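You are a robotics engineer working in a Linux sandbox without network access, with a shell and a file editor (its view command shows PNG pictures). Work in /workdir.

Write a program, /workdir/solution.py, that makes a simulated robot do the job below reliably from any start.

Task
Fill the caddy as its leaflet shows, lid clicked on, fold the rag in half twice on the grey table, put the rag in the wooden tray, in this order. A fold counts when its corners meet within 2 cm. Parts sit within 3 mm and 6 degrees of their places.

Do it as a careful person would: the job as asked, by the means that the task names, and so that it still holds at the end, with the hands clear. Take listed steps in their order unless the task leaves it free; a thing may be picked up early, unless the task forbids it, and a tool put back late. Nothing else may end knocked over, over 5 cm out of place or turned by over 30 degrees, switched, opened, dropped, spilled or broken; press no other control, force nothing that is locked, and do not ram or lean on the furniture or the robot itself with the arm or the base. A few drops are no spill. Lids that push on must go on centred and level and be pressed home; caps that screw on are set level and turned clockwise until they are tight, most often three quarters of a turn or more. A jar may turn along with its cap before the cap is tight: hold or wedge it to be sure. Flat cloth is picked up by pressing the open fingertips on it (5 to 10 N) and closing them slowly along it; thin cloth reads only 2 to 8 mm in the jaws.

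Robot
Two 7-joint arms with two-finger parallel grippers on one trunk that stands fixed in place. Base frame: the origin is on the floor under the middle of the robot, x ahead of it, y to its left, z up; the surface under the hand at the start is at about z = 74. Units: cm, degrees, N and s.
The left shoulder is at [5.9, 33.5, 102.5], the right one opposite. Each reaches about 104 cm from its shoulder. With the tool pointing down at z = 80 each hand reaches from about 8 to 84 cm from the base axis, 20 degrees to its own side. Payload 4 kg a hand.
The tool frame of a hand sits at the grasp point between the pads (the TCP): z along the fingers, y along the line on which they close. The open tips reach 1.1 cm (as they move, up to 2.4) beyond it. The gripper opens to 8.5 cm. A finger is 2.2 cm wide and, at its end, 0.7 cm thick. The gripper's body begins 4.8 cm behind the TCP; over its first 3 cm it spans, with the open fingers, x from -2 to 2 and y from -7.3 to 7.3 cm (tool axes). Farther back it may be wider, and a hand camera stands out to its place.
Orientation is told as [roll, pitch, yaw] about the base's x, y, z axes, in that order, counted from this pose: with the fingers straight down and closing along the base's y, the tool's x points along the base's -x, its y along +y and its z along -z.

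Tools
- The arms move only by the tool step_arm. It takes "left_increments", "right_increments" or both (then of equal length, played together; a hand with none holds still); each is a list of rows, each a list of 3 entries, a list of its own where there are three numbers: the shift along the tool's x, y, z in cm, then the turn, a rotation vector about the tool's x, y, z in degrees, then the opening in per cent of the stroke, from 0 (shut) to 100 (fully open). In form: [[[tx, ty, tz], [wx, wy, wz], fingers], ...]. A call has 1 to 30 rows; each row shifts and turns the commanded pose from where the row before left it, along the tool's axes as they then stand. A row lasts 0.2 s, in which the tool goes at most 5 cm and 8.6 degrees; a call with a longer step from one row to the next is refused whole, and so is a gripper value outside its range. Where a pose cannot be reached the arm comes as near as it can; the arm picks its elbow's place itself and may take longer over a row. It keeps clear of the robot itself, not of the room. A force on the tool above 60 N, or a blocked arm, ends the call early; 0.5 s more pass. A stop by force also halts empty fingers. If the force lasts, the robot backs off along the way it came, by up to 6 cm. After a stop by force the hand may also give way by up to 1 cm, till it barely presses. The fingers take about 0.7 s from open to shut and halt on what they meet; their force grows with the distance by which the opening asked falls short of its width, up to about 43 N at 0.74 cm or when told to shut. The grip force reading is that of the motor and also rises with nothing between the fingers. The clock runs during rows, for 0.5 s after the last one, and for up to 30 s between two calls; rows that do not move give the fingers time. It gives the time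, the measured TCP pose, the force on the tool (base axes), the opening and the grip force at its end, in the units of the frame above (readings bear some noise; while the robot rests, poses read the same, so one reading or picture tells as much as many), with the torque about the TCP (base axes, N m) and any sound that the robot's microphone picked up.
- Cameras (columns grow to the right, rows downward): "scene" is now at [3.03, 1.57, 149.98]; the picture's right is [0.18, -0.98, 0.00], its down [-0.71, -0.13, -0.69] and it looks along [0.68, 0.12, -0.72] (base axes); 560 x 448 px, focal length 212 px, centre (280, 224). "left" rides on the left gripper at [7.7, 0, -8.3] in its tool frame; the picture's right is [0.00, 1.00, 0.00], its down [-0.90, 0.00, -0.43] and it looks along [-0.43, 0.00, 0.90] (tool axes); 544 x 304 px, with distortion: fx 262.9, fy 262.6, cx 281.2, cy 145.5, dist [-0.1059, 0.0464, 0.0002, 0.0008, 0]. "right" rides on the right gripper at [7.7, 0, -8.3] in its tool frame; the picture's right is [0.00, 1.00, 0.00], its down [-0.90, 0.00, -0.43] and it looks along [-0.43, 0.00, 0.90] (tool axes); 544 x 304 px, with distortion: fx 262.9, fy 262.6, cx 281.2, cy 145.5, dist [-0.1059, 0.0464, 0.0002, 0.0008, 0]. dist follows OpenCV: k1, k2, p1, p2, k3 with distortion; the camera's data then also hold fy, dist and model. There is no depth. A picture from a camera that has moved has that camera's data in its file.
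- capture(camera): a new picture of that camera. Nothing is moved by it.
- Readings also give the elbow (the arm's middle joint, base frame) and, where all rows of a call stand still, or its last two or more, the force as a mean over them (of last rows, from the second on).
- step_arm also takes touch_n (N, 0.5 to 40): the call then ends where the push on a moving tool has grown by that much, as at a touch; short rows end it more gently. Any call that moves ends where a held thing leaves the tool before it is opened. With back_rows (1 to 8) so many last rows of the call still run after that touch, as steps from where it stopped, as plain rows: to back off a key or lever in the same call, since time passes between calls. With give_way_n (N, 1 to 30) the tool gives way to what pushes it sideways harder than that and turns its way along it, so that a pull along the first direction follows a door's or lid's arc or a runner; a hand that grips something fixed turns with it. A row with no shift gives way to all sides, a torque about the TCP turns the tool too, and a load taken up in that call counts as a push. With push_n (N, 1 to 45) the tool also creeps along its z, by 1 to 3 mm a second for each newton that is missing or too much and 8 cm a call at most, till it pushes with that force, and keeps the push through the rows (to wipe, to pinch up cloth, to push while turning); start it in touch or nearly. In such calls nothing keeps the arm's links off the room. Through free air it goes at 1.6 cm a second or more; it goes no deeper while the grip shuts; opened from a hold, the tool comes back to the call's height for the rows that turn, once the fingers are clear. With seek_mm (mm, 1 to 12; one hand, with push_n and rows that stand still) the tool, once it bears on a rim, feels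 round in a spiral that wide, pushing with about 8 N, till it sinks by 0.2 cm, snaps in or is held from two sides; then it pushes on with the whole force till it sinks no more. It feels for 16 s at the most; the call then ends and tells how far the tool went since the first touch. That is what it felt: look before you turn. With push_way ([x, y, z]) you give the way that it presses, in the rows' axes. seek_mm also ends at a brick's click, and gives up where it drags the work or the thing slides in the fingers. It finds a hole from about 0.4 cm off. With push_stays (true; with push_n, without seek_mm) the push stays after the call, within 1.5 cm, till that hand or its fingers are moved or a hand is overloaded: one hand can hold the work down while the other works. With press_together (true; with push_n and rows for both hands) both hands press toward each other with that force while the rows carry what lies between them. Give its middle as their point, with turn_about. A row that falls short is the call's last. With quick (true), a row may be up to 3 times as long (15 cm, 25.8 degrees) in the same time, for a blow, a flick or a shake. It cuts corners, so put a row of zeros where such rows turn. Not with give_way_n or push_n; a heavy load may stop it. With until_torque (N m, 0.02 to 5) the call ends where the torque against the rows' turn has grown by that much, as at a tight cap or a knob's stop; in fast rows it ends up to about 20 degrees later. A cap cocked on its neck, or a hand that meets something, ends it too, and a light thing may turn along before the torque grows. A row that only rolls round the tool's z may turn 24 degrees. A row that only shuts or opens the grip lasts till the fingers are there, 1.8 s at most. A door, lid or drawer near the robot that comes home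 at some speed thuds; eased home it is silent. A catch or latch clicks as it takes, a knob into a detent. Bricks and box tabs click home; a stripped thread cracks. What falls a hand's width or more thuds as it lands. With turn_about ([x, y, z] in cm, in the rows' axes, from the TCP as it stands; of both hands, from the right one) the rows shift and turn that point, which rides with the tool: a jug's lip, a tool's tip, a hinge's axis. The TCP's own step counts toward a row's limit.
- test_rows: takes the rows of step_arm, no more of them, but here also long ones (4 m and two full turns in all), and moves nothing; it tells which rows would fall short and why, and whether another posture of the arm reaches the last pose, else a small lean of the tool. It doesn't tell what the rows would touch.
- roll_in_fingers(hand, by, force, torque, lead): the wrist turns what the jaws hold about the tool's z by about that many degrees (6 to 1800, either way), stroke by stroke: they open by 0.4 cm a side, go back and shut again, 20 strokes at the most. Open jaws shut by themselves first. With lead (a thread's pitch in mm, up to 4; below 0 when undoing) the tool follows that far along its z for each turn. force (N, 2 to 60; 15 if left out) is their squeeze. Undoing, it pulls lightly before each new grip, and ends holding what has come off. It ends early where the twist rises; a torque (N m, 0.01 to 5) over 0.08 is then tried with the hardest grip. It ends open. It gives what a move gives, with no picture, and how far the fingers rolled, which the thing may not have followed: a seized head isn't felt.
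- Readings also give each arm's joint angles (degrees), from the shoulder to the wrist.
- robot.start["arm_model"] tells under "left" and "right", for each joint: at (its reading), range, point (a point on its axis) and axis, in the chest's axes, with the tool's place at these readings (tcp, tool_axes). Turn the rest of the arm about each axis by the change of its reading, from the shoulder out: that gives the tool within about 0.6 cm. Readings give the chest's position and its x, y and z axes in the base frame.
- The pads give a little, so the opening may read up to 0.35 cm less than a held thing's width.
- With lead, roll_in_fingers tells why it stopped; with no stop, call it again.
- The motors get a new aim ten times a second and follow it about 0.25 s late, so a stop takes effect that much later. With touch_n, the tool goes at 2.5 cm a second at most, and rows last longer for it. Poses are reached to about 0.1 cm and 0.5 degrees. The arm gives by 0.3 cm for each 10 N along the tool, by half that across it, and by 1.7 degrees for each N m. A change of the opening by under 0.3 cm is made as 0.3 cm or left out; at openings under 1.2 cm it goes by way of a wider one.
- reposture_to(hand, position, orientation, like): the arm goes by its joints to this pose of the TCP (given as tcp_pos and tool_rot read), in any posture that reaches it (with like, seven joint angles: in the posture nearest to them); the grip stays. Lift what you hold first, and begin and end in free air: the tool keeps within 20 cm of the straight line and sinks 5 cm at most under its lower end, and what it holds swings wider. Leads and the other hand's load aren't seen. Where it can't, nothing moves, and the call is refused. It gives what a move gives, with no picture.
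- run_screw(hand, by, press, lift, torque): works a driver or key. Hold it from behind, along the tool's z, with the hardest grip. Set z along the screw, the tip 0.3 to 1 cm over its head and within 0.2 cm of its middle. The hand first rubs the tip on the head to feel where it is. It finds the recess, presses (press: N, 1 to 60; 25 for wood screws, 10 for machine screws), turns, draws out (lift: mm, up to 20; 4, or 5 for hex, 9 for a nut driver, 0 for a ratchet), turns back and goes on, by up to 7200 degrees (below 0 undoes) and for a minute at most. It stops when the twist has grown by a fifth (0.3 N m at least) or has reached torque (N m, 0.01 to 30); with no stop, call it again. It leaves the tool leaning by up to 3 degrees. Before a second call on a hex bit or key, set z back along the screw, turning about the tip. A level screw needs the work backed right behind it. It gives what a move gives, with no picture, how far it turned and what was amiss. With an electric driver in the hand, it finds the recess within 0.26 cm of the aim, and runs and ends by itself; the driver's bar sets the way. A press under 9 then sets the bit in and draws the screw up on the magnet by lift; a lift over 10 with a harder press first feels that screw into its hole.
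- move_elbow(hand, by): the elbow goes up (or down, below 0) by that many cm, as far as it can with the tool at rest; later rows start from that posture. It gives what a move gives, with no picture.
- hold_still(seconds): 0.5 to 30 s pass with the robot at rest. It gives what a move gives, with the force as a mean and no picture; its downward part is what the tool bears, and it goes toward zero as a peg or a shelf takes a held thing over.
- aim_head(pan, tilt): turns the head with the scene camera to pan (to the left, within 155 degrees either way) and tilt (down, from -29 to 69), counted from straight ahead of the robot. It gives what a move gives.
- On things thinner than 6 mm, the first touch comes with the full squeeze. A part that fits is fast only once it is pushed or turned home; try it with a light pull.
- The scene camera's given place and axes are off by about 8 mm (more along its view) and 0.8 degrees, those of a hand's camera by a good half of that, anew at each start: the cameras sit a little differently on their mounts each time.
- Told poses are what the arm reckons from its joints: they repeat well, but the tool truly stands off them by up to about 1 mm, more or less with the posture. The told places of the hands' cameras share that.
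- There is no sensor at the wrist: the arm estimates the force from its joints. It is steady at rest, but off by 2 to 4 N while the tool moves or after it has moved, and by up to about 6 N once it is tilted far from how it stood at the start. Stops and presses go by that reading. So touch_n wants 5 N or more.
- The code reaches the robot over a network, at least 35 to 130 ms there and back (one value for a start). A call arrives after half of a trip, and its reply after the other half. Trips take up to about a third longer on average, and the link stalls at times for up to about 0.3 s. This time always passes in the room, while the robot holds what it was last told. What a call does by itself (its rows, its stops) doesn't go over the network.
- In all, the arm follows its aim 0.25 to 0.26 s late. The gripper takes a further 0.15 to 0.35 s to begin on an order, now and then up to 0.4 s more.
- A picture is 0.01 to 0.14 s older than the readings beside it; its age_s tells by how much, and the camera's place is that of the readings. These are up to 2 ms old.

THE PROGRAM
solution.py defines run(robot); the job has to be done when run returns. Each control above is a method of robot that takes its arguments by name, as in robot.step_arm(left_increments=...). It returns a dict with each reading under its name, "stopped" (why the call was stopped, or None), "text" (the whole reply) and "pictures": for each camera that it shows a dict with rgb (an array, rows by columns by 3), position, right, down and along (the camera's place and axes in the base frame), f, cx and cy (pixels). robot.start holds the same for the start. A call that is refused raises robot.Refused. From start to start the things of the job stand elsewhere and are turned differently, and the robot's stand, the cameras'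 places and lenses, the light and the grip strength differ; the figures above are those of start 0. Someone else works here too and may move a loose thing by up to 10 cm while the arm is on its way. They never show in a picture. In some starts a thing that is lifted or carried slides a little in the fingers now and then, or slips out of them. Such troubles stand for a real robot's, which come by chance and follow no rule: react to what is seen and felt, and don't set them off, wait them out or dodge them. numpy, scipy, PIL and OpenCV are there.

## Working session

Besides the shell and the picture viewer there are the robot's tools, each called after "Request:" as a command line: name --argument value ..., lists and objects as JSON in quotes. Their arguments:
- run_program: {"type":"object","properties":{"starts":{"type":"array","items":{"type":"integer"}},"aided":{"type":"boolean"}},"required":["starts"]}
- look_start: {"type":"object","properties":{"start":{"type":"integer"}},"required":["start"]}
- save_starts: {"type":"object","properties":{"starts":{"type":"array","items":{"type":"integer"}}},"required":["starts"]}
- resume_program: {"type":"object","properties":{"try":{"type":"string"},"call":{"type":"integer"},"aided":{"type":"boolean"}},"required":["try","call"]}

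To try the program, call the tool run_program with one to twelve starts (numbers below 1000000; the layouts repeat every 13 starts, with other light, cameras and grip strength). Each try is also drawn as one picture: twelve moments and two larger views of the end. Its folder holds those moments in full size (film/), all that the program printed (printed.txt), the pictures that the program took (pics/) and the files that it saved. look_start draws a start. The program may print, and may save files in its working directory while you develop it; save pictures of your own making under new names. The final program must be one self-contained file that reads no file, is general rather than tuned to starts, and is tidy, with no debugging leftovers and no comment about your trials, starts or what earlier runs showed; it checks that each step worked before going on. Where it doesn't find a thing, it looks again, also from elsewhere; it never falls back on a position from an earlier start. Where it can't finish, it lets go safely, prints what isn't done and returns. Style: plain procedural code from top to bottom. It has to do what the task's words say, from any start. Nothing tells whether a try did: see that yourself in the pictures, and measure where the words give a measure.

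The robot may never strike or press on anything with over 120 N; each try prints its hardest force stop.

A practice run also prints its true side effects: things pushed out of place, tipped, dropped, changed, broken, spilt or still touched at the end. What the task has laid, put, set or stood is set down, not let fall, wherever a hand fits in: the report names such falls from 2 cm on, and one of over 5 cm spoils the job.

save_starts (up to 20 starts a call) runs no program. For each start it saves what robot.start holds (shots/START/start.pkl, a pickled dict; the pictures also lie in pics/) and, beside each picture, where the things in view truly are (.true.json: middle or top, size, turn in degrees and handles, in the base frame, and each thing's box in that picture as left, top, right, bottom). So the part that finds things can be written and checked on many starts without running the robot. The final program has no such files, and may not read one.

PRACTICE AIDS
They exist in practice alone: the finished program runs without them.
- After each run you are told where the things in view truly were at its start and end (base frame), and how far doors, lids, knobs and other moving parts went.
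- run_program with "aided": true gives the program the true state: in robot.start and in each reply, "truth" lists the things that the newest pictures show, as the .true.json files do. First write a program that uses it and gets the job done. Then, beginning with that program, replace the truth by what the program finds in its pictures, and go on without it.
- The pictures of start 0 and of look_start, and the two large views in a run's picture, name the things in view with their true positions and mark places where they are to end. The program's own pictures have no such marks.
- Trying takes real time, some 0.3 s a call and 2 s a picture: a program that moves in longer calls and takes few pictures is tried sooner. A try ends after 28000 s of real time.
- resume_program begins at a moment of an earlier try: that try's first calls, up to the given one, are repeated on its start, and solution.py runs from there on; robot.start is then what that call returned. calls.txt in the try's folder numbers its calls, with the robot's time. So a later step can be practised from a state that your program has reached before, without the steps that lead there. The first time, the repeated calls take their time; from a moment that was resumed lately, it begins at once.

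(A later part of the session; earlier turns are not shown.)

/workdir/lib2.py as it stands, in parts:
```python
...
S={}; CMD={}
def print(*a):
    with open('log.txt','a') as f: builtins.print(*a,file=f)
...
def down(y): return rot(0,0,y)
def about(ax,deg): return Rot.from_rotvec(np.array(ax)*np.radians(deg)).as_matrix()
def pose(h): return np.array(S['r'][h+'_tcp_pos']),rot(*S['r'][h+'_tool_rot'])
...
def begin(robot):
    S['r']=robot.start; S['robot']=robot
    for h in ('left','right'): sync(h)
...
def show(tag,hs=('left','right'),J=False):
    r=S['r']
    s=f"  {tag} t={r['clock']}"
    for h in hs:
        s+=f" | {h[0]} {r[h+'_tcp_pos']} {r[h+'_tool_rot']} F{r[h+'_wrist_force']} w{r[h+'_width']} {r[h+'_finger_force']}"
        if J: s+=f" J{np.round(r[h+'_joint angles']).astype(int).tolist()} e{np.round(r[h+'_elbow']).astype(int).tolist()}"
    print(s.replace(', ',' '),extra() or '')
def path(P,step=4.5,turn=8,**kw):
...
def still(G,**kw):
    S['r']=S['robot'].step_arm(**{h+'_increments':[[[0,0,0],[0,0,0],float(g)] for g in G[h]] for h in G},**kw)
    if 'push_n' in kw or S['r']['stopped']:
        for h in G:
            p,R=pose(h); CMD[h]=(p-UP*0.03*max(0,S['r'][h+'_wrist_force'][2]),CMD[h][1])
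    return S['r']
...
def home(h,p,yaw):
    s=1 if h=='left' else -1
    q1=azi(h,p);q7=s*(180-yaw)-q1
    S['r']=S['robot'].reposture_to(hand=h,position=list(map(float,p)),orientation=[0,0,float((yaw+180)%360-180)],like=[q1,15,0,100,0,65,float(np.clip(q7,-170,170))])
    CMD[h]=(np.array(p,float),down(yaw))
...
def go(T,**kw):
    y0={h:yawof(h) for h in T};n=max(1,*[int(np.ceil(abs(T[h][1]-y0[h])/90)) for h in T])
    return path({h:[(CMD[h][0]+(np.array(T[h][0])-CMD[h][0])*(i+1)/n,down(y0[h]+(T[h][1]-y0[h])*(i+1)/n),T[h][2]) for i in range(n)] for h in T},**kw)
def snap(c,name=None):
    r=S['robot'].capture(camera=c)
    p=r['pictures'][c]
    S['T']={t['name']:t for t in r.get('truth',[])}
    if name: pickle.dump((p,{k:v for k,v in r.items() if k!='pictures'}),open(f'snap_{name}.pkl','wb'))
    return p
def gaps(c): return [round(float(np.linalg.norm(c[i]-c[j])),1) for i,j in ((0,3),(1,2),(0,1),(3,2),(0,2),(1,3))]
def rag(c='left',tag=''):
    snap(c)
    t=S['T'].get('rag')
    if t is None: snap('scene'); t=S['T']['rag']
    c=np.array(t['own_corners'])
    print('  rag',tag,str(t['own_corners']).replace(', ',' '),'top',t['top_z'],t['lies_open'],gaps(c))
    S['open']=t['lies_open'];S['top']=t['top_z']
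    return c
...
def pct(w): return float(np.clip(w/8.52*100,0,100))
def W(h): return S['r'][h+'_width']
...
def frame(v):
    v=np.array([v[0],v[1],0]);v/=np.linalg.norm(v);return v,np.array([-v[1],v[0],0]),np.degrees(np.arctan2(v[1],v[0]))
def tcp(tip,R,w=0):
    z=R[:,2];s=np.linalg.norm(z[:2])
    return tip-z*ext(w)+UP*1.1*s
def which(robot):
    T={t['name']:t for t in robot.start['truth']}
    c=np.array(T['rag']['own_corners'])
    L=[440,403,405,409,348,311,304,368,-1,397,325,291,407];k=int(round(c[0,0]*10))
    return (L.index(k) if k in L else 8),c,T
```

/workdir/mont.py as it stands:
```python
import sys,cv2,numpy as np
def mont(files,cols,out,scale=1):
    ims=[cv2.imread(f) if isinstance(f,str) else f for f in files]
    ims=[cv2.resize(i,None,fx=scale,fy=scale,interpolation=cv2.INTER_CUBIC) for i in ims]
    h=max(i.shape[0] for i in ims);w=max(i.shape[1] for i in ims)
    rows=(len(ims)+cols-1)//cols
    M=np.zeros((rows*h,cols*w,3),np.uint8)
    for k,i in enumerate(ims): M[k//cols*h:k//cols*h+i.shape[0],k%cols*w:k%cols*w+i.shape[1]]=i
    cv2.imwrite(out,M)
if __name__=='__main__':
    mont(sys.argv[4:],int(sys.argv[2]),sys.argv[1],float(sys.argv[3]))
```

View /workdir/v/a.png

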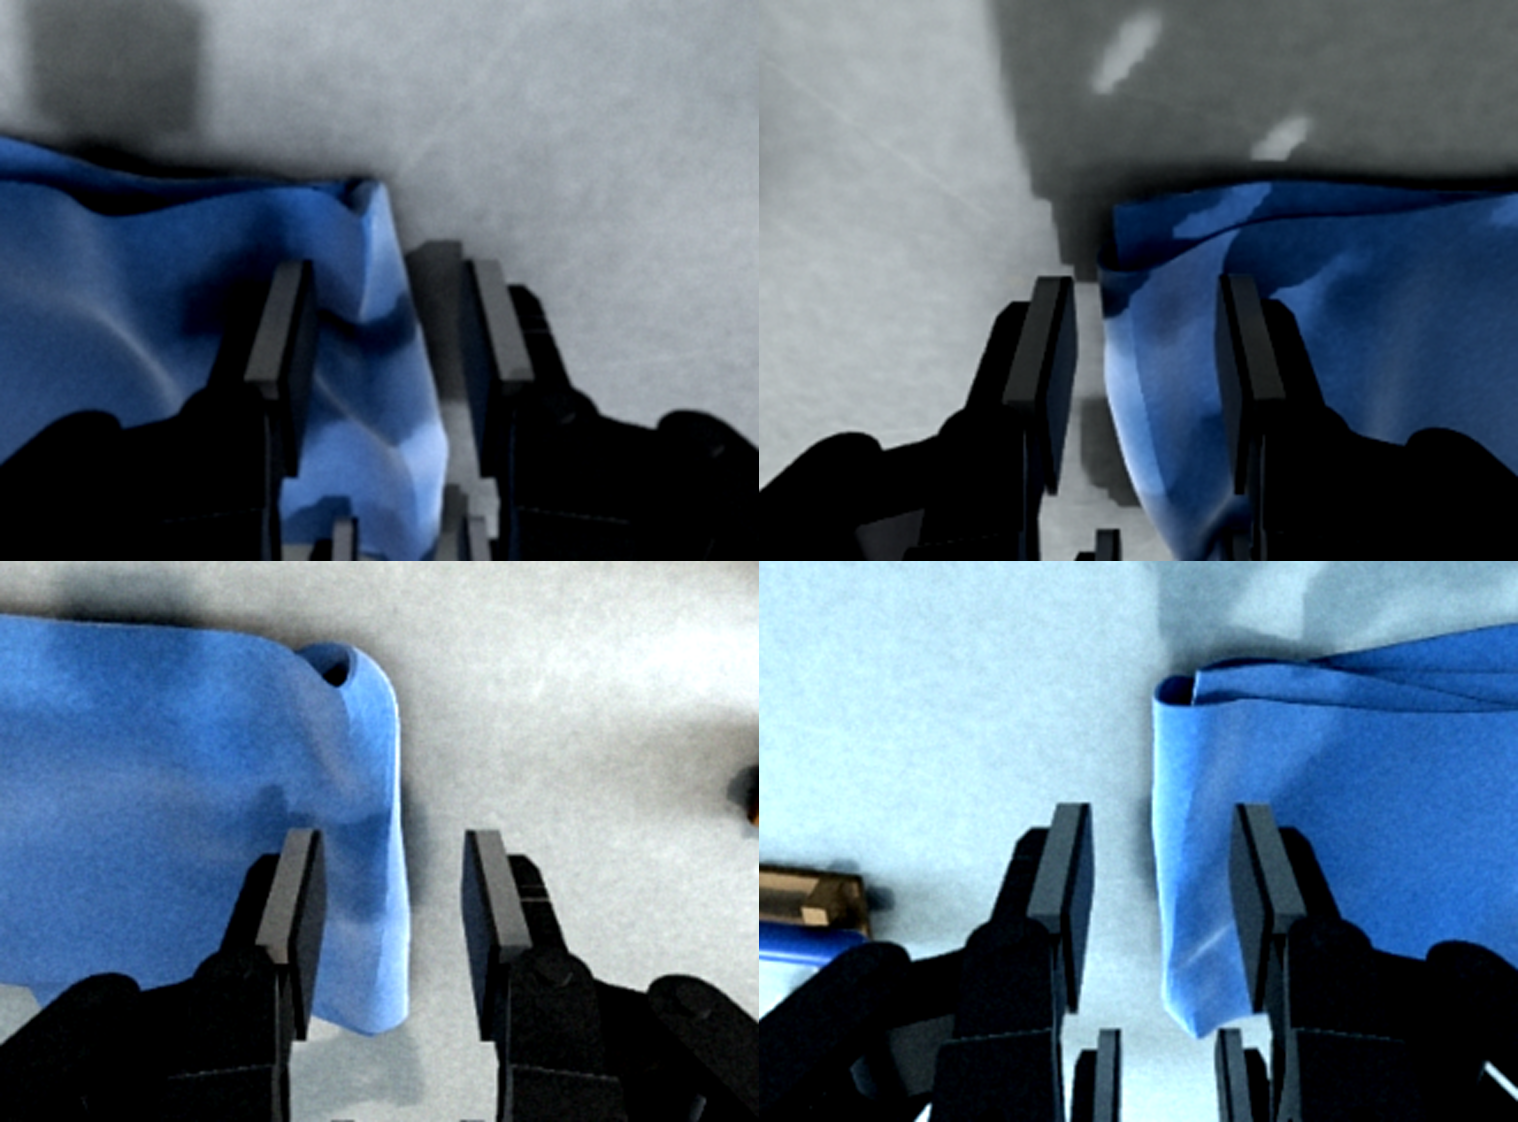

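```bash
cd /workdir && cat > cloth.py <<'EOF'
def pinch(hs,w,n=7,rows=12,unload=False):
    g=pct(w)
    still({h:[g]*8 for h in hs},push_n=n);show('push',hs)
    still({h:list(np.linspace(g,0,rows))+[0,0] for h in hs},push_n=n);show('shut',hs)
    if unload:
        path({h:[(CMD[h][0]+UP*z,CMD[h][1],0) for z in (.1,.2,.3,.4,.5,.5,.5,.5)] for h in hs});show('unload',hs)
def arc(G,R,f,pts,g=0,**kw):
    ax=np.cross(UP,f)
    P={h:[] for h in G}
    for h in G:
        for s,z,t in pts:
            Rt=about(ax,t)@R[h];P[h].append((G[h]+s*f+z*UP-2.42*Rt[:,2],Rt,g))
    path(P,**kw)
def release(hs,g=28):
    still({h:[g]*3 for h in hs})
    path({h:[(CMD[h][0]-CMD[h][1][:,2]*5,CMD[h][1],g)] for h in hs},step=1)
    path({h:[(CMD[h][0]+UP*14,CMD[h][1],g)] for h in hs})
def rel(c,f):
    B=np.array([f,np.cross(UP,f),UP]);m=c.mean(0)
    return ' '.join('(%+.1f %+.1f %+.1f)'%tuple(B@(x-m)) for x in c)
def fold(G,R,f,L,up,dn,w,n=7,tag='',**kw):
    g=pct(w)
    path({h:[(tcp(G[h],R[h],w)+12*UP,R[h],g),(tcp(G[h],R[h],w)+1*UP,R[h],g)] for h in G});show('above',J=True)
    pinch(list(G),w,n,**kw);o=f'{tag} w={[W(h) for h in G]}'
    arc(G,R,f,up,step=2);show('lift',J=True)
    c=rag('left','hang'+tag);o+=f'{[W(h) for h in G]} hang {rel(c,f)} z{c[:,2].mean()-74-up[-1][1]:.1f}'
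    arc(G,R,f,dn,step=1.5);show('laid',J=True)
    c=rag('left','laid'+tag);o+=f'\n=      laid {rel(c,f)} {max(gaps(c))}'
    release(list(G))
    c=rag('left','end'+tag);snap('right');o+=f'\n=      end  {rel(c,f)} MAX {max(gaps(c))} top {S["top"]} {S["open"]}'
    S['o']=o
    return c
def optionI(c,w=5,io=1,ic=2.5,t=6,n=7,bias=0,**kw):
    ex,ey,a=frame(c[3]-c[0]+c[2]-c[1]);c[:,2]=74
    home('left',[45,20,100],a+270);home('right',[45,-22,100],a+90)
    G={'left':(c[0]+c[3])/2-3*ey-.4*ex,'right':(c[1]+c[2])/2+3*ey-.2*ex}
    c=fold(G,{'left':down(a-90),'right':down(a+90)},ex,15,[(-4,9,0),(-16,16,0)],[(-10,11,0),(-3,5,20),(1,1.2,30)],4.5,tag='1')
    print('= fold1',c[0]-c[3],c[1]-c[2],S['top'])
    e=c[0]+c[3]-c[1]-c[2];ex,ey,a=frame([e[1],-e[0]]);m=c.mean(0)+bias*ey;m[2]=74
    R={'left':about(ey,t)@down(a+180),'right':about(ey,-t)@down(a)}
    G={'right':m+io*ex,'left':m+(14.6-ic)*ex}
    go({'right':(G['right']-14*ey-3*ex+22*UP,a+360,50),'left':(G['left']+10*ey+22*UP,a+180,50)})
    return fold(G,R,-ey,18,[(-4,9,0),(-18,20,0)],[(-6,15,0),(4,7,10),(11,1.2,20)],w,n,tag='2',**kw)
def optionII(c,w=5,io=3,ic=3,n=7,bias=0,**kw):
    ex,ey,a=frame(c[3]-c[0]+c[2]-c[1]);c[:,2]=74
    home('left',[45,20,100],a+180);home('right',[40,-22,100],a+180)
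    G={'left':(c[2]+c[3])/2-4.5*ex,'right':(c[1]+c[0])/2+5*ex}
    R={'left':about(ey,-10)@down(a+180),'right':down(a+180)}
    go({'right':(G['right']+20*UP,a+180,50),'left':(G['left']+20*UP,a+180,50)})
    c=fold(G,R,-ey,18,[(-4,9,0),(-14,19,0)],[(-6,14,0),(2,7,10),(9,1.2,20)],4.5,tag='1')
    print('= fold1',c[0]-c[1],c[3]-c[2],S['top'])
    ex,ey,a=frame(c[3]-c[0]+c[2]-c[1]);m=c.mean(0)+bias*ex;m[2]=74
    G={'left':m-io*ey,'right':m-(17.6-ic)*ey}
    go({'right':(G['right']-8*ey+22*UP,a+90,50),'left':(G['left']+8*ey+22*UP,a+270,50)})
    return fold(G,{'left':down(a-90),'right':down(a+90)},ex,15,[(-4,9,0),(-21,17,0)],[(-21,11,0),(-12,9,0),(-3,5,20),(2,1.2,30)],w,n,tag='2',**kw)
EOF
cat > main.py <<'EOF'
def run(robot):
    import os
    begin(robot)
    s,c,T=which(robot)
    print('cwd',os.getcwd())
    V={4:(optionI,dict(w=5,io=1.0,ic=2.5)),5:(optionI,dict(w=6.5,io=1.5,ic=2.5,unload=True)),6:(optionI,dict(w=3.5,io=1.5,ic=2.5,unload=True)),7:(optionII,dict(w=5,io=3,ic=3)),11:(optionII,dict(w=6.5,io=3,ic=3,unload=True)),10:(optionII,dict(w=3.5,io=3,ic=3,unload=True))}
    F,v=V[s]
    print('==',s,F.__name__,v)
    c=F(c,**v)
    print('=',S['o'])
EOF
cat lib2.py cloth.py main.py > solution.py
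```

```text
(no output)
```

Request:
run_program --starts '[4,5,6,7,10,11]' --aided true

```text
start 4: the program ran to its end; ended at 82 s after 28 calls; force stops 0; side effects: none; picture: runs/010_start4/film.png
truly, at the start (base frame, cm): paste caddy middle [37.7, -38.2, 75.4], turned 91.0 degrees; paste jar middle [52.9, -26.2, 77.0], turned 166.0 degrees; sponge damper middle [58.3, -37.6, 75.7], turned -145.0 degrees; round brush middle [50.0, -41.5, 75.9], turned -89.0 degrees; jar lid middle [68.3, -46.8, 74.7], turned -25.0 degrees; rag middle [51.4, -1.0, 74.1], its own corners [[34.8, 16.9, 74.1], [37.0, -19.3, 74.1], [67.1, -18.3, 74.1], [64.8, 17.8, 74.3]], 100% lying open; grey table top [60.3, -4.0, 74.0], turned -90.0 degrees; wooden tray top [49.3, 31.5, 74.5], turned -90.0 degrees; brush rest middle [49.8, -40.0, 74.9], turned -89.0 degrees
truly, at the end (base frame, cm): paste caddy middle [37.7, -38.2, 75.4], turned 91.0 degrees; paste jar middle [52.9, -26.2, 77.0], turned 166.0 degrees; sponge damper middle [58.3, -37.6, 75.7], turned -145.0 degrees; round brush middle [50.0, -41.5, 75.9], turned -89.0 degrees; rag middle [46.6, -4.7, 74.6], its own corners [[39.2, 4.5, 74.1], [39.6, 2.6, 74.1], [39.7, 4.6, 74.1], [40.7, 4.4, 74.3]], 26% lying open; grey table top [60.3, -4.0, 74.0], turned -90.0 degrees; wooden tray top [49.3, 31.5, 74.5], turned -90.0 degrees; leaflet middle [78.1, 3.1, 87.3], turned -92.0 degrees; brush rest middle [49.8, -40.0, 74.9], turned -89.0 degrees; wooden tray middle [49.3, 31.5, 75.5], turned -90.0 degrees

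start 5: the program ran to its end; ended at 71 s after 29 calls; force stops 0; side effects: none; picture: runs/010_start5/film.png
truly, at the start (base frame, cm): paste caddy middle [40.8, -48.3, 75.4], turned -2.0 degrees; paste jar middle [63.2, -32.7, 77.0], turned -65.0 degrees; sponge damper middle [71.5, -43.0, 75.7], turned 75.0 degrees; round brush middle [56.3, -37.5, 75.9], turned -87.0 degrees; jar lid middle [55.1, -50.5, 74.7], turned -12.0 degrees; rag middle [49.8, -7.5, 74.1], its own corners [[31.1, 8.1, 74.1], [37.9, -27.4, 74.1], [67.5, -22.7, 74.1], [60.8, 12.9, 74.3]], 100% lying open; grey table top [60.3, -4.0, 74.0], turned -90.0 degrees; wooden tray top [49.3, 31.5, 74.5], turned -90.0 degrees; brush rest middle [56.0, -36.0, 74.9], turned -87.0 degrees
truly, at the end (base frame, cm): paste caddy middle [40.8, -48.3, 75.4], turned -2.0 degrees; paste jar middle [63.2, -32.7, 77.0], turned -65.0 degrees; round brush middle [56.3, -37.5, 75.9], turned -87.0 degrees; jar lid middle [55.1, -50.5, 74.7], turned -12.0 degrees; rag middle [45.0, -10.4, 74.6], its own corners [[34.6, -3.7, 74.1], [36.9, -5.6, 74.1], [38.5, -0.8, 74.1], [36.2, -3.5, 74.1]], 28% lying open; wooden tray top [49.3, 31.5, 74.5], turned -90.0 degrees; brush rest middle [56.0, -36.0, 74.9], turned -87.0 degrees; leaflet middle [78.2, 7.6, 87.3], turned -88.0 degrees

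start 6: the program ran to its end; ended at 78 s after 29 calls; force stops 0; side effects: none; picture: runs/010_start6/film.png
truly, at the start (base frame, cm): paste caddy middle [34.9, -36.4, 75.4], turned -76.0 degrees; paste jar middle [56.5, -43.9, 77.0], turned 159.0 degrees; sponge damper middle [48.9, -49.3, 75.7], turned 84.0 degrees; round brush middle [51.8, -30.7, 75.9], turned -109.0 degrees; jar lid middle [70.3, -31.9, 74.7], turned -17.0 degrees; rag middle [46.5, -6.0, 74.1], its own corners [[30.4, 12.3, 74.1], [31.6, -23.9, 74.1], [61.6, -23.8, 74.1], [60.4, 12.5, 74.3]], 100% lying open; grey table top [55.3, -4.0, 74.0], turned -90.0 degrees; wooden tray top [44.3, 31.5, 74.5], turned -90.0 degrees; brush rest middle [52.1, -29.2, 74.9], turned -109.0 degrees; leaflet middle [72.6, 1.4, 87.3], turned -87.0 degrees
truly, at the end (base frame, cm): paste caddy middle [34.9, -36.4, 75.4], turned -76.0 degrees; sponge damper middle [48.9, -49.3, 75.7], turned 84.0 degrees; round brush middle [51.8, -30.7, 75.9], turned -109.0 degrees; rag middle [45.4, -6.7, 74.7], its own corners [[31.2, -0.6, 74.1], [33.6, -0.7, 74.1], [53.1, 3.4, 74.1], [58.0, 2.4, 76.3]], 36% lying open; wooden tray top [44.3, 31.5, 74.5], turned -90.0 degrees; brush rest middle [52.1, -29.2, 74.9], turned -109.0 degrees; leaflet middle [72.6, 1.4, 87.3], turned -87.0 degrees

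start 7: the program ran to its end; ended at 79 s after 28 calls; force stops 0; side effects: none; picture: runs/010_start7/film.png
truly, at the start (base frame, cm): paste caddy middle [42.2, -37.1, 75.4], turned -98.0 degrees; paste jar middle [69.2, -37.2, 77.0], turned -102.0 degrees; sponge damper middle [78.5, -35.5, 75.7], turned 82.0 degrees; round brush middle [60.6, -34.1, 75.9], turned -71.0 degrees; jar lid middle [68.1, -47.2, 74.7], turned -97.0 degrees; rag middle [50.2, -5.3, 74.1], its own corners [[36.8, 15.0, 74.1], [33.0, -21.0, 74.1], [62.8, -24.9, 74.1], [66.5, 11.0, 74.3]], 100% lying open; grey table top [60.3, -4.0, 74.0], turned -90.0 degrees; wooden tray top [49.3, 31.5, 74.5], turned -90.0 degrees; brush rest middle [59.9, -32.8, 74.9], turned -71.0 degrees; wooden tray middle [49.3, 31.5, 75.5], turned -90.0 degrees; leaflet middle [77.3, -3.6, 87.3], turned -91.0 degrees
truly, at the end (base frame, cm): paste caddy middle [42.2, -37.1, 75.4], turned -98.0 degrees; paste jar middle [69.2, -37.2, 77.0], turned -102.0 degrees; sponge damper middle [78.5, -35.5, 75.7], turned 82.0 degrees; round brush middle [60.6, -34.1, 75.9], turned -71.0 degrees; jar lid middle [68.1, -47.2, 74.7], turned -97.0 degrees; rag middle [46.0, -6.2, 74.6], its own corners [[39.5, 3.9, 74.3], [39.0, 2.4, 74.1], [39.5, 2.9, 74.1], [41.5, 3.1, 74.1]], 27% lying open; grey table top [60.3, -4.0, 74.0], turned -90.0 degrees; leaflet middle [77.3, -3.6, 87.3], turned -91.0 degrees; brush rest middle [59.9, -32.8, 74.9], turned -71.0 degrees; wooden tray middle [49.3, 31.5, 75.5], turned -90.0 degrees

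start 10: the program ran to its end; ended at 72 s after 29 calls; force stops 0; side effects: none; picture: runs/010_start10/film.png
truly, at the start (base frame, cm): paste caddy middle [40.3, -34.6, 75.4], turned -56.0 degrees; paste jar middle [64.2, -27.8, 77.0], turned -100.0 degrees; sponge damper middle [69.5, -37.4, 75.7], turned -107.0 degrees; round brush middle [54.0, -28.5, 75.9], turned -90.0 degrees; jar lid middle [59.9, -37.3, 74.7], turned -167.0 degrees; rag middle [48.5, 6.7, 74.1], its own corners [[32.5, 25.1, 74.1], [33.6, -11.1, 74.1], [63.6, -11.1, 74.1], [62.5, 25.1, 74.3]], 100% lying open; grey table top [60.3, 6.0, 74.0], turned -90.0 degrees; wooden tray top [49.3, 41.5, 74.5], turned -90.0 degrees; leaflet middle [77.8, 0.9, 87.3], turned -91.0 degrees; brush rest middle [53.8, -27.0, 74.9], turned -90.0 degrees
truly, at the end (base frame, cm): paste caddy middle [40.3, -34.6, 75.4], turned -56.0 degrees; paste jar middle [64.2, -27.8, 77.0], turned -100.0 degrees; sponge damper middle [69.5, -37.4, 75.7], turned -107.0 degrees; round brush middle [54.0, -28.5, 75.9], turned -90.0 degrees; jar lid middle [59.9, -37.3, 74.7], turned -167.0 degrees; rag middle [40.8, -0.2, 75.6], its own corners [[30.8, -0.3, 74.1], [30.0, -4.2, 73.2], [39.9, 6.3, 74.1], [37.1, 6.5, 74.1]], 23% lying open; grey table top [60.3, 6.0, 74.0], turned -90.0 degrees; wooden tray top [49.3, 41.5, 74.5], turned -90.0 degrees; leaflet middle [77.8, 0.9, 87.3], turned -91.0 degrees; brush rest middle [53.8, -27.0, 74.9], turned -90.0 degrees; wooden tray middle [49.3, 41.5, 75.5], turned -90.0 degrees

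start 11: the program ran to its end; ended at 79 s after 29 calls; force stops 0; side effects: none; picture: runs/010_start11/film.png
truly, at the start (base frame, cm): paste caddy middle [36.8, -35.0, 75.4], turned 83.0 degrees; paste jar middle [55.7, -26.0, 77.0], turned 168.0 degrees; sponge damper middle [61.2, -40.3, 75.7], turned -16.0 degrees; round brush middle [51.5, -38.7, 75.9], turned -89.0 degrees; jar lid middle [64.6, -29.1, 74.7], turned -86.0 degrees; rag middle [45.3, -2.2, 74.1], its own corners [[29.1, 16.0, 74.1], [30.6, -20.2, 74.1], [60.6, -19.8, 74.1], [59.1, 16.3, 74.3]], 100% lying open; grey table top [55.3, -4.0, 74.0], turned -90.0 degrees; wooden tray top [44.3, 31.5, 74.5], turned -90.0 degrees; brush rest middle [51.3, -37.2, 74.9], turned -89.0 degrees; leaflet middle [72.6, 8.0, 87.3], turned -89.0 degrees
truly, at the end (base frame, cm): paste caddy middle [36.8, -35.0, 75.4], turned 83.0 degrees; paste jar middle [55.7, -26.0, 77.0], turned 168.0 degrees; sponge damper middle [61.2, -40.3, 75.7], turned -16.0 degrees; round brush middle [51.5, -38.7, 75.9], turned -89.0 degrees; jar lid middle [64.6, -29.1, 74.7], turned -86.0 degrees; rag middle [40.2, -4.9, 74.6], its own corners [[33.2, 5.2, 74.1], [29.6, -2.1, 75.0], [30.1, -2.5, 74.1], [35.4, 5.6, 74.1]], 31% lying open; grey table top [55.3, -4.0, 74.0], turned -90.0 degrees; wooden tray top [44.3, 31.5, 74.5], turned -90.0 degrees; leaflet middle [72.6, 8.0, 87.3], turned -89.0 degrees; brush rest middle [51.3, -37.2, 74.9], turned -89.0 degrees; wooden tray middle [44.3, 31.5, 75.5], turned -90.0 degrees
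```

```bash
cd /workdir; grep -h '^=\|^!!' runs/010_*/log.txt | cut -c1-200; head -1 runs/010_start4/log.txt
```

```text
== 10 optionII {'w': 3.5, 'io': 3, 'ic': 3, 'unload': True}
= fold1 [-3.3  1.9  0. ] [-1.3  4.5  0.2] 76.7
= 2 w=[0.0, 0.19][0.0, 0.19] hang (-3.0 -1.9 -1.4) (-2.5 -5.0 -1.4) (+5.2 +1.8 +1.6) (+0.2 +5.0 +1.2) z-18.3
=      laid (-3.4 -2.6 +0.2) (-4.1 -6.6 -0.6) (+5.2 +4.6 +0.2) (+2.3 +4.6 +0.2) 14.5
=      end  (-3.5 -2.6 +0.2) (-4.1 -6.5 -0.7) (+5.2 +4.6 +0.2) (+2.4 +4.6 +0.2) MAX 14.5 top 78.8 0.23
== 11 optionII {'w': 6.5, 'io': 3, 'ic': 3, 'unload': True}
!! None ['left hand out of reach, approached as far as the arm can: row 4 (row 4: joint 4 at its end (1 is at the should']
= fold1 [-1.2  0.5  0. ] [-1.2  0.8  0.4] 75.6
= 2 w=[1.08, 0.88][1.04, 0.84] hang (-1.6 +3.5 +1.3) (-1.3 -3.8 -2.4) (+2.4 -3.1 -1.9) (+0.5 +3.4 +3.0) z-15.0
=      laid (+1.1 +3.7 -0.2) (-2.6 -3.7 +0.6) (-1.9 -4.0 -0.2) (+3.4 +4.0 -0.2) 9.8
=      end  (+1.2 +3.6 -0.2) (-2.5 -3.6 +0.7) (-2.0 -4.0 -0.2) (+3.4 +4.0 -0.2) MAX 9.7 top 77.1 0.31
== 4 optionI {'w': 5, 'io': 1.0, 'ic': 2.5}
= fold1 [-1.   0.8  0. ] [-0.4  0.4  0.1] 75.5
!! None ['left hand out of reach, approached as far as the arm can: row 25 (row 25: joint 4 at its end (1 is at the shou']
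!! None ['left hand out of reach, approached as far as the arm can: row 1 (row 1: joint 4 at its end (1 is at the should']
!! None ['left hand out of reach, approached as far as the arm can: row 2 (row 2: joint 4, 6 at its end (1 is at the sho']
= 2 w=[0.36, 0.36][0.36, 0.36] hang (-1.3 -0.1 -0.1) (+1.0 -0.3 +0.5) (+1.2 -0.6 -0.4) (-0.9 +1.0 +0.0) z-16.7
=      laid (-0.5 -0.6 -0.0) (+1.4 -0.3 -0.0) (-0.6 -0.1 -0.0) (-0.2 +0.9 +0.2) 2.0
=      end  (-0.5 -0.6 -0.0) (+1.4 -0.3 -0.0) (-0.6 -0.1 -0.0) (-0.3 +0.9 +0.2) MAX 2.1 top 77.3 0.26
== 5 optionI {'w': 6.5, 'io': 1.5, 'ic': 2.5, 'unload': True}
= fold1 [-0.9  0.6  0.1] [-0.4  0.6  0.2] 75.5
!! None ['left hand out of reach, approached as far as the arm can: row 22 (row 22: joint 4 at its end (1 is at the shou']
!! None ['left hand out of reach, approached as far as the arm can: row 3 (row 3: joint 4 at its end (1 is at the should']
!! None ['left hand out of reach, approached as far as the arm can: row 1 (row 1: joint 4 at its end (1 is at the should']
= 2 w=[0.43, 0.36][0.43, 0.36] hang (-2.4 -1.8 +0.8) (+1.7 -0.0 +0.7) (+1.8 +2.2 -2.2) (-1.1 -0.4 +0.6) z-15.8
=      laid (-0.1 -1.9 +0.0) (+2.3 -0.1 +0.0) (-2.1 +2.4 +0.0) (-0.1 -0.4 +0.0) 5.0
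=      end  (-0.1 -2.0 +0.0) (+2.2 -0.1 +0.0) (-2.2 +2.4 +0.0) (+0.0 -0.4 +0.0) MAX 5.1 top 78.2 0.28
== 6 optionI {'w': 3.5, 'io': 1.5, 'ic': 2.5, 'unload': True}
= fold1 [-0.9  0.7  0. ] [-0.4  0.8  0.2] 75.5
!! None ['left hand out of reach, approached as far as the arm can: row 25 (row 25: joint 4 at its end (1 is at the shou']
!! None ['left hand out of reach, approached as far as the arm can: row 2 (row 2: joint 4 at its end (1 is at the should']
!! None ['left hand out of reach, approached as far as the arm can: row 2 (row 2: joint 4 at its end (1 is at the should']
= 2 w=[0.23, 0.2][0.23, 0.2] hang (-1.9 -8.0 +1.5) (+1.0 -6.2 +1.8) (+4.2 +7.4 -1.7) (-3.3 +6.8 -1.7) z-18.2
=      laid (+1.4 -12.8 -0.6) (+1.6 -10.4 -0.6) (-2.1 +9.2 -0.6) (-0.9 +14.0 +1.7) 27.1
=      end  (+1.4 -12.8 -0.5) (+1.6 -10.4 -0.5) (-2.1 +9.2 -0.5) (-0.9 +14.1 +1.7) MAX 27.1 top 77.6 0.36
== 7 optionII {'w': 5, 'io': 3, 'ic': 3}
!! None ['left hand out of reach, approached as far as the arm can: row 22 (row 22: joint 4 at its end (1 is at the shou']
!! None ['left hand out of reach, approached as far as the arm can: row 4 (row 4: joint 4 at its end (1 is at the should']
!! None ['left hand out of reach, approached as far as the arm can: row 2 (row 2: joint 4 at its end (1 is at the should']
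= fold1 [-1.4  0.6  0. ] [-1.3  1.2  0.3] 75.9
!! None ['left hand out of reach, approached as far as the arm can: row 4 (row 4: joint 6 at its end (1 is at the should']
!! None ['left hand out of reach, approached as far as the arm can: row 1 (row 1: joint 6 at its end (1 is at the should']
= 2 w=[0.39, 0.88][0.39, 0.75] hang (-2.6 +0.5 -0.5) (-1.5 -0.9 -0.8) (+2.0 +0.0 -0.1) (+2.0 +0.4 +1.5) z-12.9
=      laid (-0.5 +0.7 +0.2) (-0.7 -0.8 -0.0) (-0.4 -0.2 -0.0) (+1.6 +0.3 -0.0) 2.5
=      end  (-0.5 +0.8 +0.2) (-0.8 -0.8 -0.0) (-0.3 -0.2 -0.0) (+1.6 +0.3 -0.0) MAX 2.6 top 77.3 0.27
cwd /workdir/runs/010_start4
```

```bash
cd /workdir && for s in 10 11 7; do sed -n 3,12p runs/010_start$s/log.txt | grep -v '^!!\|  !!' | cut -c1-200; done; python3 - <<'EOF'
import glob,cv2
from mont import *
ims=[]
for s in (10,11,7):
    f=[x for x in sorted(glob.glob(f'runs/010_start{s}/pics/*.png')) if '/000_' not in x and 'scene' not in x]
    ims+=[f[0],f[3],f[4],f[7]]
mont(ims,4,'v/a.png',.7)
EOF
```

```text
  above t=21.1 | l [58.23 6.98 77.29] [-0.2 10.1 179.9] F[-2.9 0.6 -1.7] w4.56 0.1 J[31 49 3 87 4 36 -32] e[33 17 130] | r [38.03 6.99 77.14] [0.2 -0.1 179.8] F[0.6 2.1 -1.2] w4.56 0.0 J[47 47 -8 92 8
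  push t=23.2 | l [58.48 6.93 76.34] [-0.3 10.1 179.9] F[-4.7 0.4 6.6] w4.56 1.0 | r [38.08 7.06 76.3] [-0.1 0.1 179.8] F[-1.2 1.5 7.6] w4.56 0.4 
  shut t=32.4 | l [58.5 6.9 76.56] [0.1 10.0 -180.0] F[-2.0 0.8 6.0] w0.41 34.0 | r [38.14 7.07 76.53] [-0.3 0.1 179.9] F[0.5 -1.3 7.0] w0.19 17.9 
  lift t=36.5 | l [58.04 21.12 95.16] [0.1 9.9 -180.0] F[-0.3 -0.6 -1.7] w0.41 34.0 J[1 30 -20 87 16 56 -26] e[27 33 139] | r [37.95 20.94 95.08] [0.0 -0.2 179.9] F[-0.4 0.7 -1.7] w0.19 18.2 J[56 49 -
  rag hang1 [[32.2 20.9 76.0] [34.1 20.0 76.1] [61.9 16.3 77.6] [62.1 22.4 76.0]] top 94.1 0.09 [29.9, 28.1, 2.1, 6.3, 30.1, 28.1]
  laid t=41.5 | l [58.07 -2.69 77.24] [-20.3 9.6 176.5] F[-3.8 3.9 0.8] w0.41 33.2 J[42 65 -6 54 29 71 -55] e[34 8 121] | r [38.13 -2.8 77.49] [-19.9 0.0 -179.9] F[-0.3 1.8 -1.6] w0.19 17.9 J[13 41 -2
  rag laid1 [[32.3 14.5 74.1] [35.6 12.6 74.1] [63.5 9.5 74.1] [62.2 14.0 74.2]] top 76.5 0.49 [29.9, 28.1, 3.8, 4.7, 31.6, 26.6]
  rag end1 [[32.3 14.5 74.1] [35.6 12.6 74.1] [63.5 9.5 74.1] [62.2 14.0 74.3]] top 76.7 0.5 [29.9, 28.1, 3.8, 4.7, 31.6, 26.6]
= fold1 [-3.3  1.9  0. ] [-1.3  4.5  0.2] 76.7
  above t=51.4 | l [48.2 9.8 77.05] [0.0 0.0 -93.6] F[-3.7 0.0 1.2] w3.48 0.0 J[29 44 1 99 -1 38 -114] e[32 19 133] | r [47.6 -1.81 77.34] [-0.1 0.0 86.7] F[-3.1 0.0 -2.9] w3.51 0.1 J[34 47 -4 90 4 43
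  above t=20.0 | l [55.01 -1.78 77.4] [-0.2 10.0 -179.3] F[-0.8 -1.1 -0.9] w4.6 0.1 J[41 51 4 82 5 40 -43] e[31 12 129] | r [34.81 -2.0 77.15] [0.2 -0.2 -179.2] F[-0.5 -0.6 -2.1] w4.52 0.1 J[42 39 -7 
  push t=22.8 | l [55.29 -1.8 76.47] [-0.1 10.2 -179.4] F[-2.5 -0.8 8.6] w4.28 2.1 | r [34.86 -2.0 76.3] [-0.1 0.1 -179.2] F[-2.5 -0.2 7.4] w4.56 0.9 
  shut t=33.0 | l [55.3 -1.78 76.65] [0.3 10.2 -179.1] F[-0.3 -1.3 6.9] w0.2 23.7 | r [34.89 -2.01 76.55] [-0.1 0.2 -179.2] F[-0.5 -0.2 6.0] w0.32 3.2 
  lift t=37.0 | l [54.68 12.15 94.92] [0.1 10.0 -179.1] F[-1.4 -1.4 -2.6] w0.2 23.6 J[27 28 2 88 4 54 -28] e[24 24 140] | r [34.59 11.9 95.21] [0.0 -0.1 -179.3] F[-1.0 -0.1 -1.2] w0.2 23.8 J[53 35 -8 
  rag hang1 [[28.5 12.9 76.2] [29.9 11.3 76.4] [59.8 11.8 76.0] [58.5 12.9 75.7]] top 94.3 0.08 [30.0, 29.9, 2.1, 1.7, 31.3, 28.7]
  laid t=42.1 | l [54.96 -11.53 77.4] [-20.5 9.6 177.1] F[-0.2 -2.1 -0.9] w0.2 24.3 J[54 73 10 34 11 83 -51] e[30 1 115] | r [34.89 -11.87 77.33] [-20.1 0.1 -179.2] F[-1.0 0.6 -0.2] w0.2 24.0 J[-2 39 
  rag laid1 [[28.9 5.5 74.1] [30.1 5.0 74.1] [60.1 5.3 74.1] [58.9 6.1 74.5]] top 76.5 0.51 [30.0, 30.0, 1.3, 1.5, 31.2, 28.8]
  rag end1 [[28.9 5.5 74.1] [30.1 5.0 74.1] [60.1 5.3 74.1] [58.9 6.1 74.5]] top 75.6 0.52 [30.0, 30.0, 1.3, 1.5, 31.2, 28.8]
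  above t=19.1 | l [59.8 -6.29 77.29] [0.2 10.0 172.2] F[0.3 -1.6 -1.0] w4.6 0.0 J[36 58 -4 65 11 49 -37] e[35 12 125] | r [39.79 -3.68 77.12] [0.0 0.0 172.3] F[-0.1 0.6 1.4] w4.55 0.1 J[37 41 -6 106 
  push t=21.9 | l [60.17 -6.36 76.44] [-0.1 10.2 172.4] F[-1.6 0.1 7.9] w4.55 1.6 | r [39.87 -3.59 76.3] [-0.2 0.3 172.3] F[0.7 0.2 7.2] w4.52 0.9 
  shut t=31.0 | l [60.18 -6.33 76.65] [0.1 10.2 172.4] F[-0.8 1.3 7.9] w0.23 9.4 | r [39.93 -3.7 76.52] [0.0 0.2 172.5] F[1.0 -1.0 5.8] w0.23 14.4 
  lift t=35.6 | l [61.51 7.49 94.93] [0.0 10.0 172.4] F[0.6 -1.3 0.0] w0.23 8.8 J[13 41 -26 69 23 65 -33] e[33 27 134] | r [41.5 10.23 95.19] [0.0 0.1 172.6] F[-1.5 0.1 -0.3] w0.23 14.7 J[47 38 -7 69 
  rag hang1 [[36.0 11.6 76.1] [37.0 10.7 76.4] [66.6 6.6 76.2] [65.5 7.0 75.9]] top 94.1 0.08 [29.9, 29.9, 1.4, 1.2, 31.0, 28.7]
  laid t=41.2 | l [58.42 -15.32 77.87] [-19.4 9.8 169.2] F[1.8 -1.1 -1.0] w0.23 8.1 J[51 86 -10 1 31 98 -41] e[33 0 105] | r [38.44 -13.33 77.34] [-20.2 0.0 172.6] F[0.1 0.3 0.0] w0.23 14.7 J[-5 40 -2
  rag laid1 [[35.1 4.7 74.1] [36.5 4.1 74.1] [66.2 -0.4 74.1] [64.9 0.8 74.4]] top 77.4 0.5 [30.1, 30.0, 1.5, 1.8, 31.5, 28.6]
```

View /workdir/v/a.png

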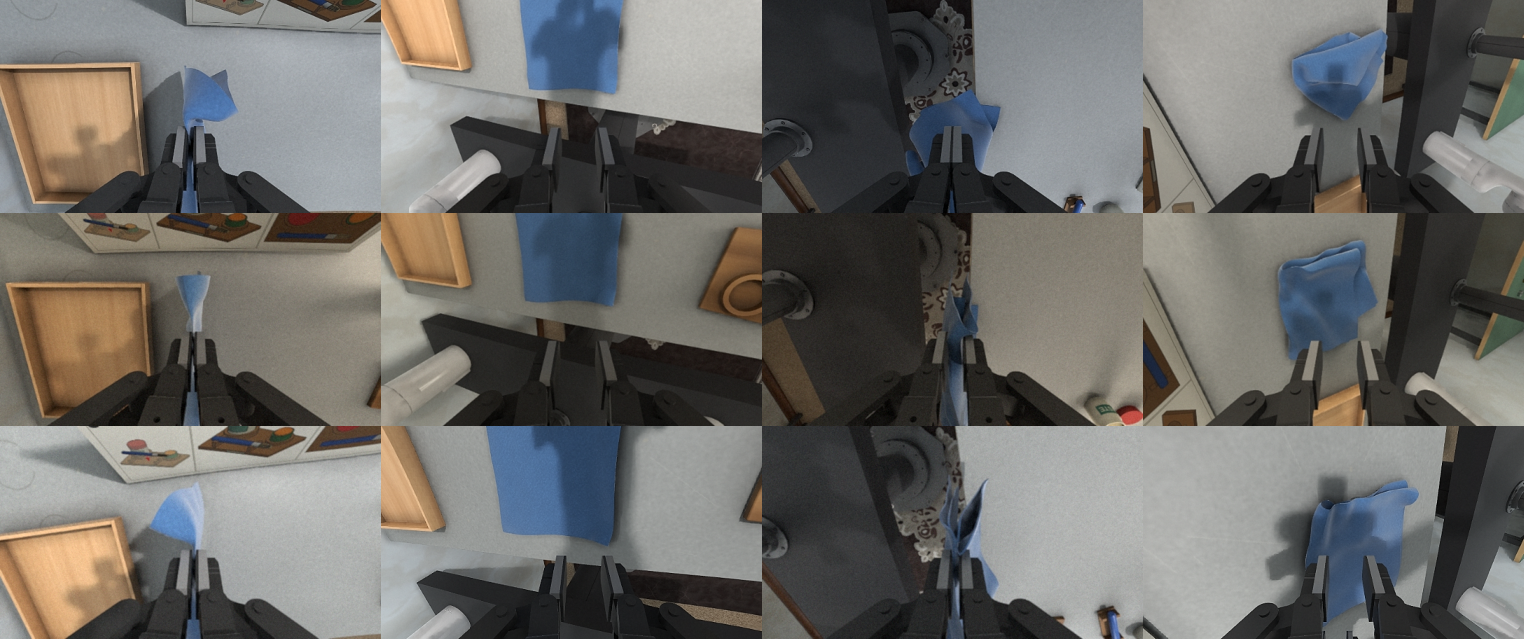

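```bash
cd /workdir && for s in 4 5 6; do grep 'rag.*1 \|lift' runs/010_start$s/log.txt | head -4 | cut -c1-150; done; grep 'rag.*2 ' runs/010_start4/log.txt | cut -c1-150; grep -h 'laid\|above' runs/010_start4/log.txt | cut -c1-330
```

```text
  lift t=30.7 | l [33.33 13.89 92.35] [-0.1 0.0 -88.1] F[-0.7 -0.6 -0.7] w0.22 44.6 J[36 13 1 117 0 50 -126] e[14 28 143] | r [35.61 -16.38 92.16] [-0
  rag hang1 [[33.0 17.3 76.5] [35.2 -18.8 76.3] [35.7 -19.4 76.4] [33.6 16.0 76.6]] top 91.2 0.07 [1.4, 0.8, 36.2, 35.5, 36.8, 34.8]
  rag laid1 [[37.0 16.9 74.1] [39.6 -19.2 74.2] [40.0 -19.7 74.1] [38.1 16.2 74.1]] top 76.2 0.5 [1.3, 0.6, 36.2, 36.0, 36.7, 35.4]
  rag end1 [[37.0 17.0 74.1] [39.7 -19.2 74.2] [40.1 -19.6 74.1] [38.0 16.2 74.1]] top 75.5 0.53 [1.3, 0.6, 36.3, 35.9, 36.7, 35.4]
  lift t=31.5 | l [30.11 5.03 92.24] [0.1 -0.2 -81.1] F[-0.5 -2.1 -0.6] w0.24 8.4 J[49 17 0 112 0 51 -148] e[14 24 143] | r [36.15 -24.73 92.27] [-0.1
  rag hang1 [[29.0 8.3 76.4] [35.9 -27.2 76.4] [36.5 -27.9 76.4] [30.8 7.3 76.7]] top 91.2 0.08 [2.1, 0.9, 36.2, 35.7, 37.0, 34.9]
  rag laid1 [[33.3 8.5 74.2] [40.4 -27.0 74.3] [40.8 -27.7 74.1] [34.2 7.9 74.1]] top 76.2 0.51 [1.1, 0.8, 36.2, 36.2, 37.0, 35.4]
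  rag end1 [[33.3 8.5 74.2] [40.4 -27.0 74.3] [40.8 -27.6 74.1] [34.2 7.9 74.1]] top 75.5 0.53 [1.1, 0.7, 36.2, 36.1, 36.9, 35.4]
  lift t=33.0 | l [28.72 9.35 92.23] [0.0 0.1 -89.8] F[2.8 -0.4 0.1] w0.2 38.9 J[46 12 1 118 0 50 -136] e[12 27 144] | r [30.22 -20.96 92.24] [0.0 0.0
  rag hang1 [[28.0 12.8 76.4] [29.3 -23.3 76.4] [30.0 -24.1 76.5] [28.4 11.6 76.6]] top 91.2 0.08 [1.3, 1.1, 36.1, 35.7, 37.0, 34.9]
  rag laid1 [[32.8 12.5 74.1] [34.0 -23.6 74.3] [34.4 -24.4 74.1] [33.8 11.8 74.1]] top 76.3 0.51 [1.2, 0.9, 36.1, 36.2, 36.9, 35.4]
  rag end1 [[32.9 12.4 74.1] [34.0 -23.6 74.3] [34.4 -24.4 74.1] [33.8 11.7 74.1]] top 75.5 0.53 [1.1, 0.9, 36.0, 36.1, 36.8, 35.3]
  rag hang1 [[33.0 17.3 76.5] [35.2 -18.8 76.3] [35.7 -19.4 76.4] [33.6 16.0 76.6]] top 91.2 0.07 [1.4, 0.8, 36.2, 35.5, 36.8, 34.8]
  rag laid1 [[37.0 16.9 74.1] [39.6 -19.2 74.2] [40.0 -19.7 74.1] [38.1 16.2 74.1]] top 76.2 0.5 [1.3, 0.6, 36.2, 36.0, 36.7, 35.4]
  rag end1 [[37.0 17.0 74.1] [39.7 -19.2 74.2] [40.1 -19.6 74.1] [38.0 16.2 74.1]] top 75.5 0.53 [1.3, 0.6, 36.3, 35.9, 36.7, 35.4]
  rag hang2 [[38.3 17.0 77.2] [38.3 14.7 77.8] [38.0 14.5 76.9] [39.5 16.7 77.3]] top 95.5 0.07 [1.2, 1.0, 2.4, 2.7, 2.5, 2.4]
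  rag laid2 [[39.2 4.5 74.1] [39.6 2.6 74.1] [39.7 4.6 74.1] [40.7 4.3 74.3]] top 76.9 0.24 [1.5, 2.0, 1.9, 1.1, 0.5, 2.0]
  rag end2 [[39.2 4.5 74.1] [39.6 2.6 74.1] [39.7 4.6 74.1] [40.7 4.4 74.3]] top 77.3 0.26 [1.5, 2.0, 1.9, 1.0, 0.5, 2.1]
  above t=17.9 | l [49.51 14.26 77.16] [0.0 0.0 -88.4] F[-1.2 1.7 0.2] w4.54 0.1 J[24 43 1 101 -1 37 -114] e[32 22 133] | r [51.8 -15.8 77.16] [0.1 -0.1 91.9] F[-0.1 -0.6 -0.5] w4.54 0.1 J[21 44 1 97 -1 39 -108] e[34 -23 133] 
  laid t=34.9 | l [51.55 14.49 77.21] [-30.0 -0.1 -88.2] F[0.4 0.0 1.9] w0.22 45.3 J[16 63 -2 61 -8 85 -106] e[42 23 122] | r [53.79 -15.82 77.05] [29.9 -0.3 91.8] F[-0.6 1.9 -0.2] w0.22 44.9 J[15 66 -1 54 -6 89 -102] e[43 -23 120] 
  rag laid1 [[37.0 16.9 74.1] [39.6 -19.2 74.2] [40.0 -19.7 74.1] [38.1 16.2 74.1]] top 76.2 0.5 [1.3, 0.6, 36.2, 36.0, 36.7, 35.4]
  above t=52.5 | l [50.84 -0.46 77.11] [-0.1 -6.1 -176.0] F[-1.2 0.8 0.0] w5.0 0.0 J[25 56 -18 74 13 57 -48] e[38 19 126] | r [39.56 -1.35 77.32] [0.2 -6.1 4.0] F[0.7 0.0 -0.8] w5.0 0.1 J[14 53 -51 107 63 49 85] e[38 -26 128] 
  laid t=72.7 | l [51.66 -11.46 77.81] [-19.0 -5.4 -174.0] F[-1.0 3.0 1.5] w0.36 13.1 J[47 86 -9 2 17 110 -51] e[35 2 106] | r [40.12 -13.09 77.45] [20.3 -5.6 1.7] F[1.3 0.7 -0.6] w0.36 11.0 J[-19 49 -51 128 76 18 93] e[36 -44 130] ['left hand out of reach, approached as far as the arm can: row 25 (row 25: joint 4 at its end (1 
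  rag laid2 [[39.2 4.5 74.1] [39.6 2.6 74.1] [39.7 4.6 74.1] [40.7 4.3 74.3]] top 76.9 0.24 [1.5, 2.0, 1.9, 1.1, 0.5, 2.0]
=      laid (-0.5 -0.6 -0.0) (+1.4 -0.3 -0.0) (-0.6 -0.1 -0.0) (-0.2 +0.9 +0.2) 2.0
```

```bash
cd /workdir && cat > main.py <<'EOF'
def trial(G,R,f,c,w,n,rows=12,cont=False,tag=''):
    g=pct(w);hs=list(G)
    path({h:[(tcp(G[h],R[h],w)+3*UP,R[h],g),(tcp(G[h],R[h],w)+.8*UP,R[h],g)] for h in G},step=2)
    still({h:[g]*6 for h in hs},push_n=n)
    if cont:
        S['r']=S['robot'].step_arm(**{h+'_increments':[[[.011*(-1)**i,0,0],[0,0,0],float(x)] for i,x in enumerate(list(np.linspace(g,0,cont))+[0]*4)] for h in hs},push_n=n)
        for h in hs: CMD[h]=(pose(h)[0]-UP*.2,CMD[h][1])
    else: still({h:list(np.linspace(g,0,rows))+[0,0] for h in hs},push_n=n)
    ws=[W(h) for h in hs];t=S['r']['clock']
    c1=rag('left');top=S['top']
    sg=-np.sign((c-c.mean(0))@f)
    still({h:list(np.linspace(0,pct(w),6)) for h in hs},push_n=5)
    path({h:[(CMD[h][0]+3*UP,R[h],g)] for h in G})
    c2=rag('left')
    print('=',tag,'w',ws,'pre',((c-c.mean(0))@f)*-sg,'in',sg*((c1-c)@f),'top',top,'res',sg*((c2-c)@f),S['top'],t)
    return c2
def run(robot):
    import os
    begin(robot);k=int(os.getcwd().split('start')[-1])
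    s,c,T=which(robot)
    print('==',k)
    ex,ey,a=frame(c[3]-c[0]+c[2]-c[1]);c[:,2]=74
    home('left',[45,20,100],a+270);home('right',[45,-22,100],a+90)
    R={'left':down(a-90),'right':down(a+90)}
    if k==5:
        for b,w in ((0,4.5),(.5,4.5),(1,4.5),(1.5,4.5),(2,4.5),(3,4.5),(0,3),(0,6)):
            c[:,2]=74
            G={'left':(c[0]+c[3])/2-3*ey+b*ex,'right':(c[1]+c[2])/2+3*ey+b*ex}
            c=trial(G,R,ex,c,w,7,tag=f'b{b} w{w}')
        return
    G={'left':(c[0]+c[3])/2-3*ey,'right':(c[1]+c[2])/2+3*ey}
    c=fold(G,R,ex,15,[(-4,9,0),(-16,16,0)],[(-10,11,0),(-3,5,20),(1,1.2,30)],4.5,tag='1')
    t=6
    V={4:[(5,7,1,0)]*3+[(5,7,3,0)]*3, 6:[(5,12,1,0)]*3+[(5,12,3,0)]*3, 7:[(5,4,1,0)]*3+[(5,4,3,0)]*3, 11:[(5,7,1,24)]*3+[(5,7,1,8)]*3, 10:[(6,7,1,0)]*3+[(4.3,7,1,0)]*3}[k]
    for i,(w,n,io,cont) in enumerate(V):
        e=c[0]+c[3]-c[1]-c[2];ex,ey,a=frame([e[1],-e[0]]);m=c.mean(0);m[2]=74
        R={'left':about(ey,t)@down(a+180),'right':about(ey,-t)@down(a)}
        G={'right':m+io*ex,'left':m+(14.6-2.3)*ex}
        if i==0: go({'right':(G['right']-14*ey-3*ex+22*UP,a+360,50),'left':(G['left']+10*ey+22*UP,a+180,50)});path({h:[(G[h]+12*UP,R[h],50)] for h in G})
        c=trial(G,R,ey,c,w,n,cont=cont,tag=f'w{w} n{n} io{io} c{cont}')
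EOF
cat lib2.py cloth.py main.py > solution.py
```

```text
(no output)
```

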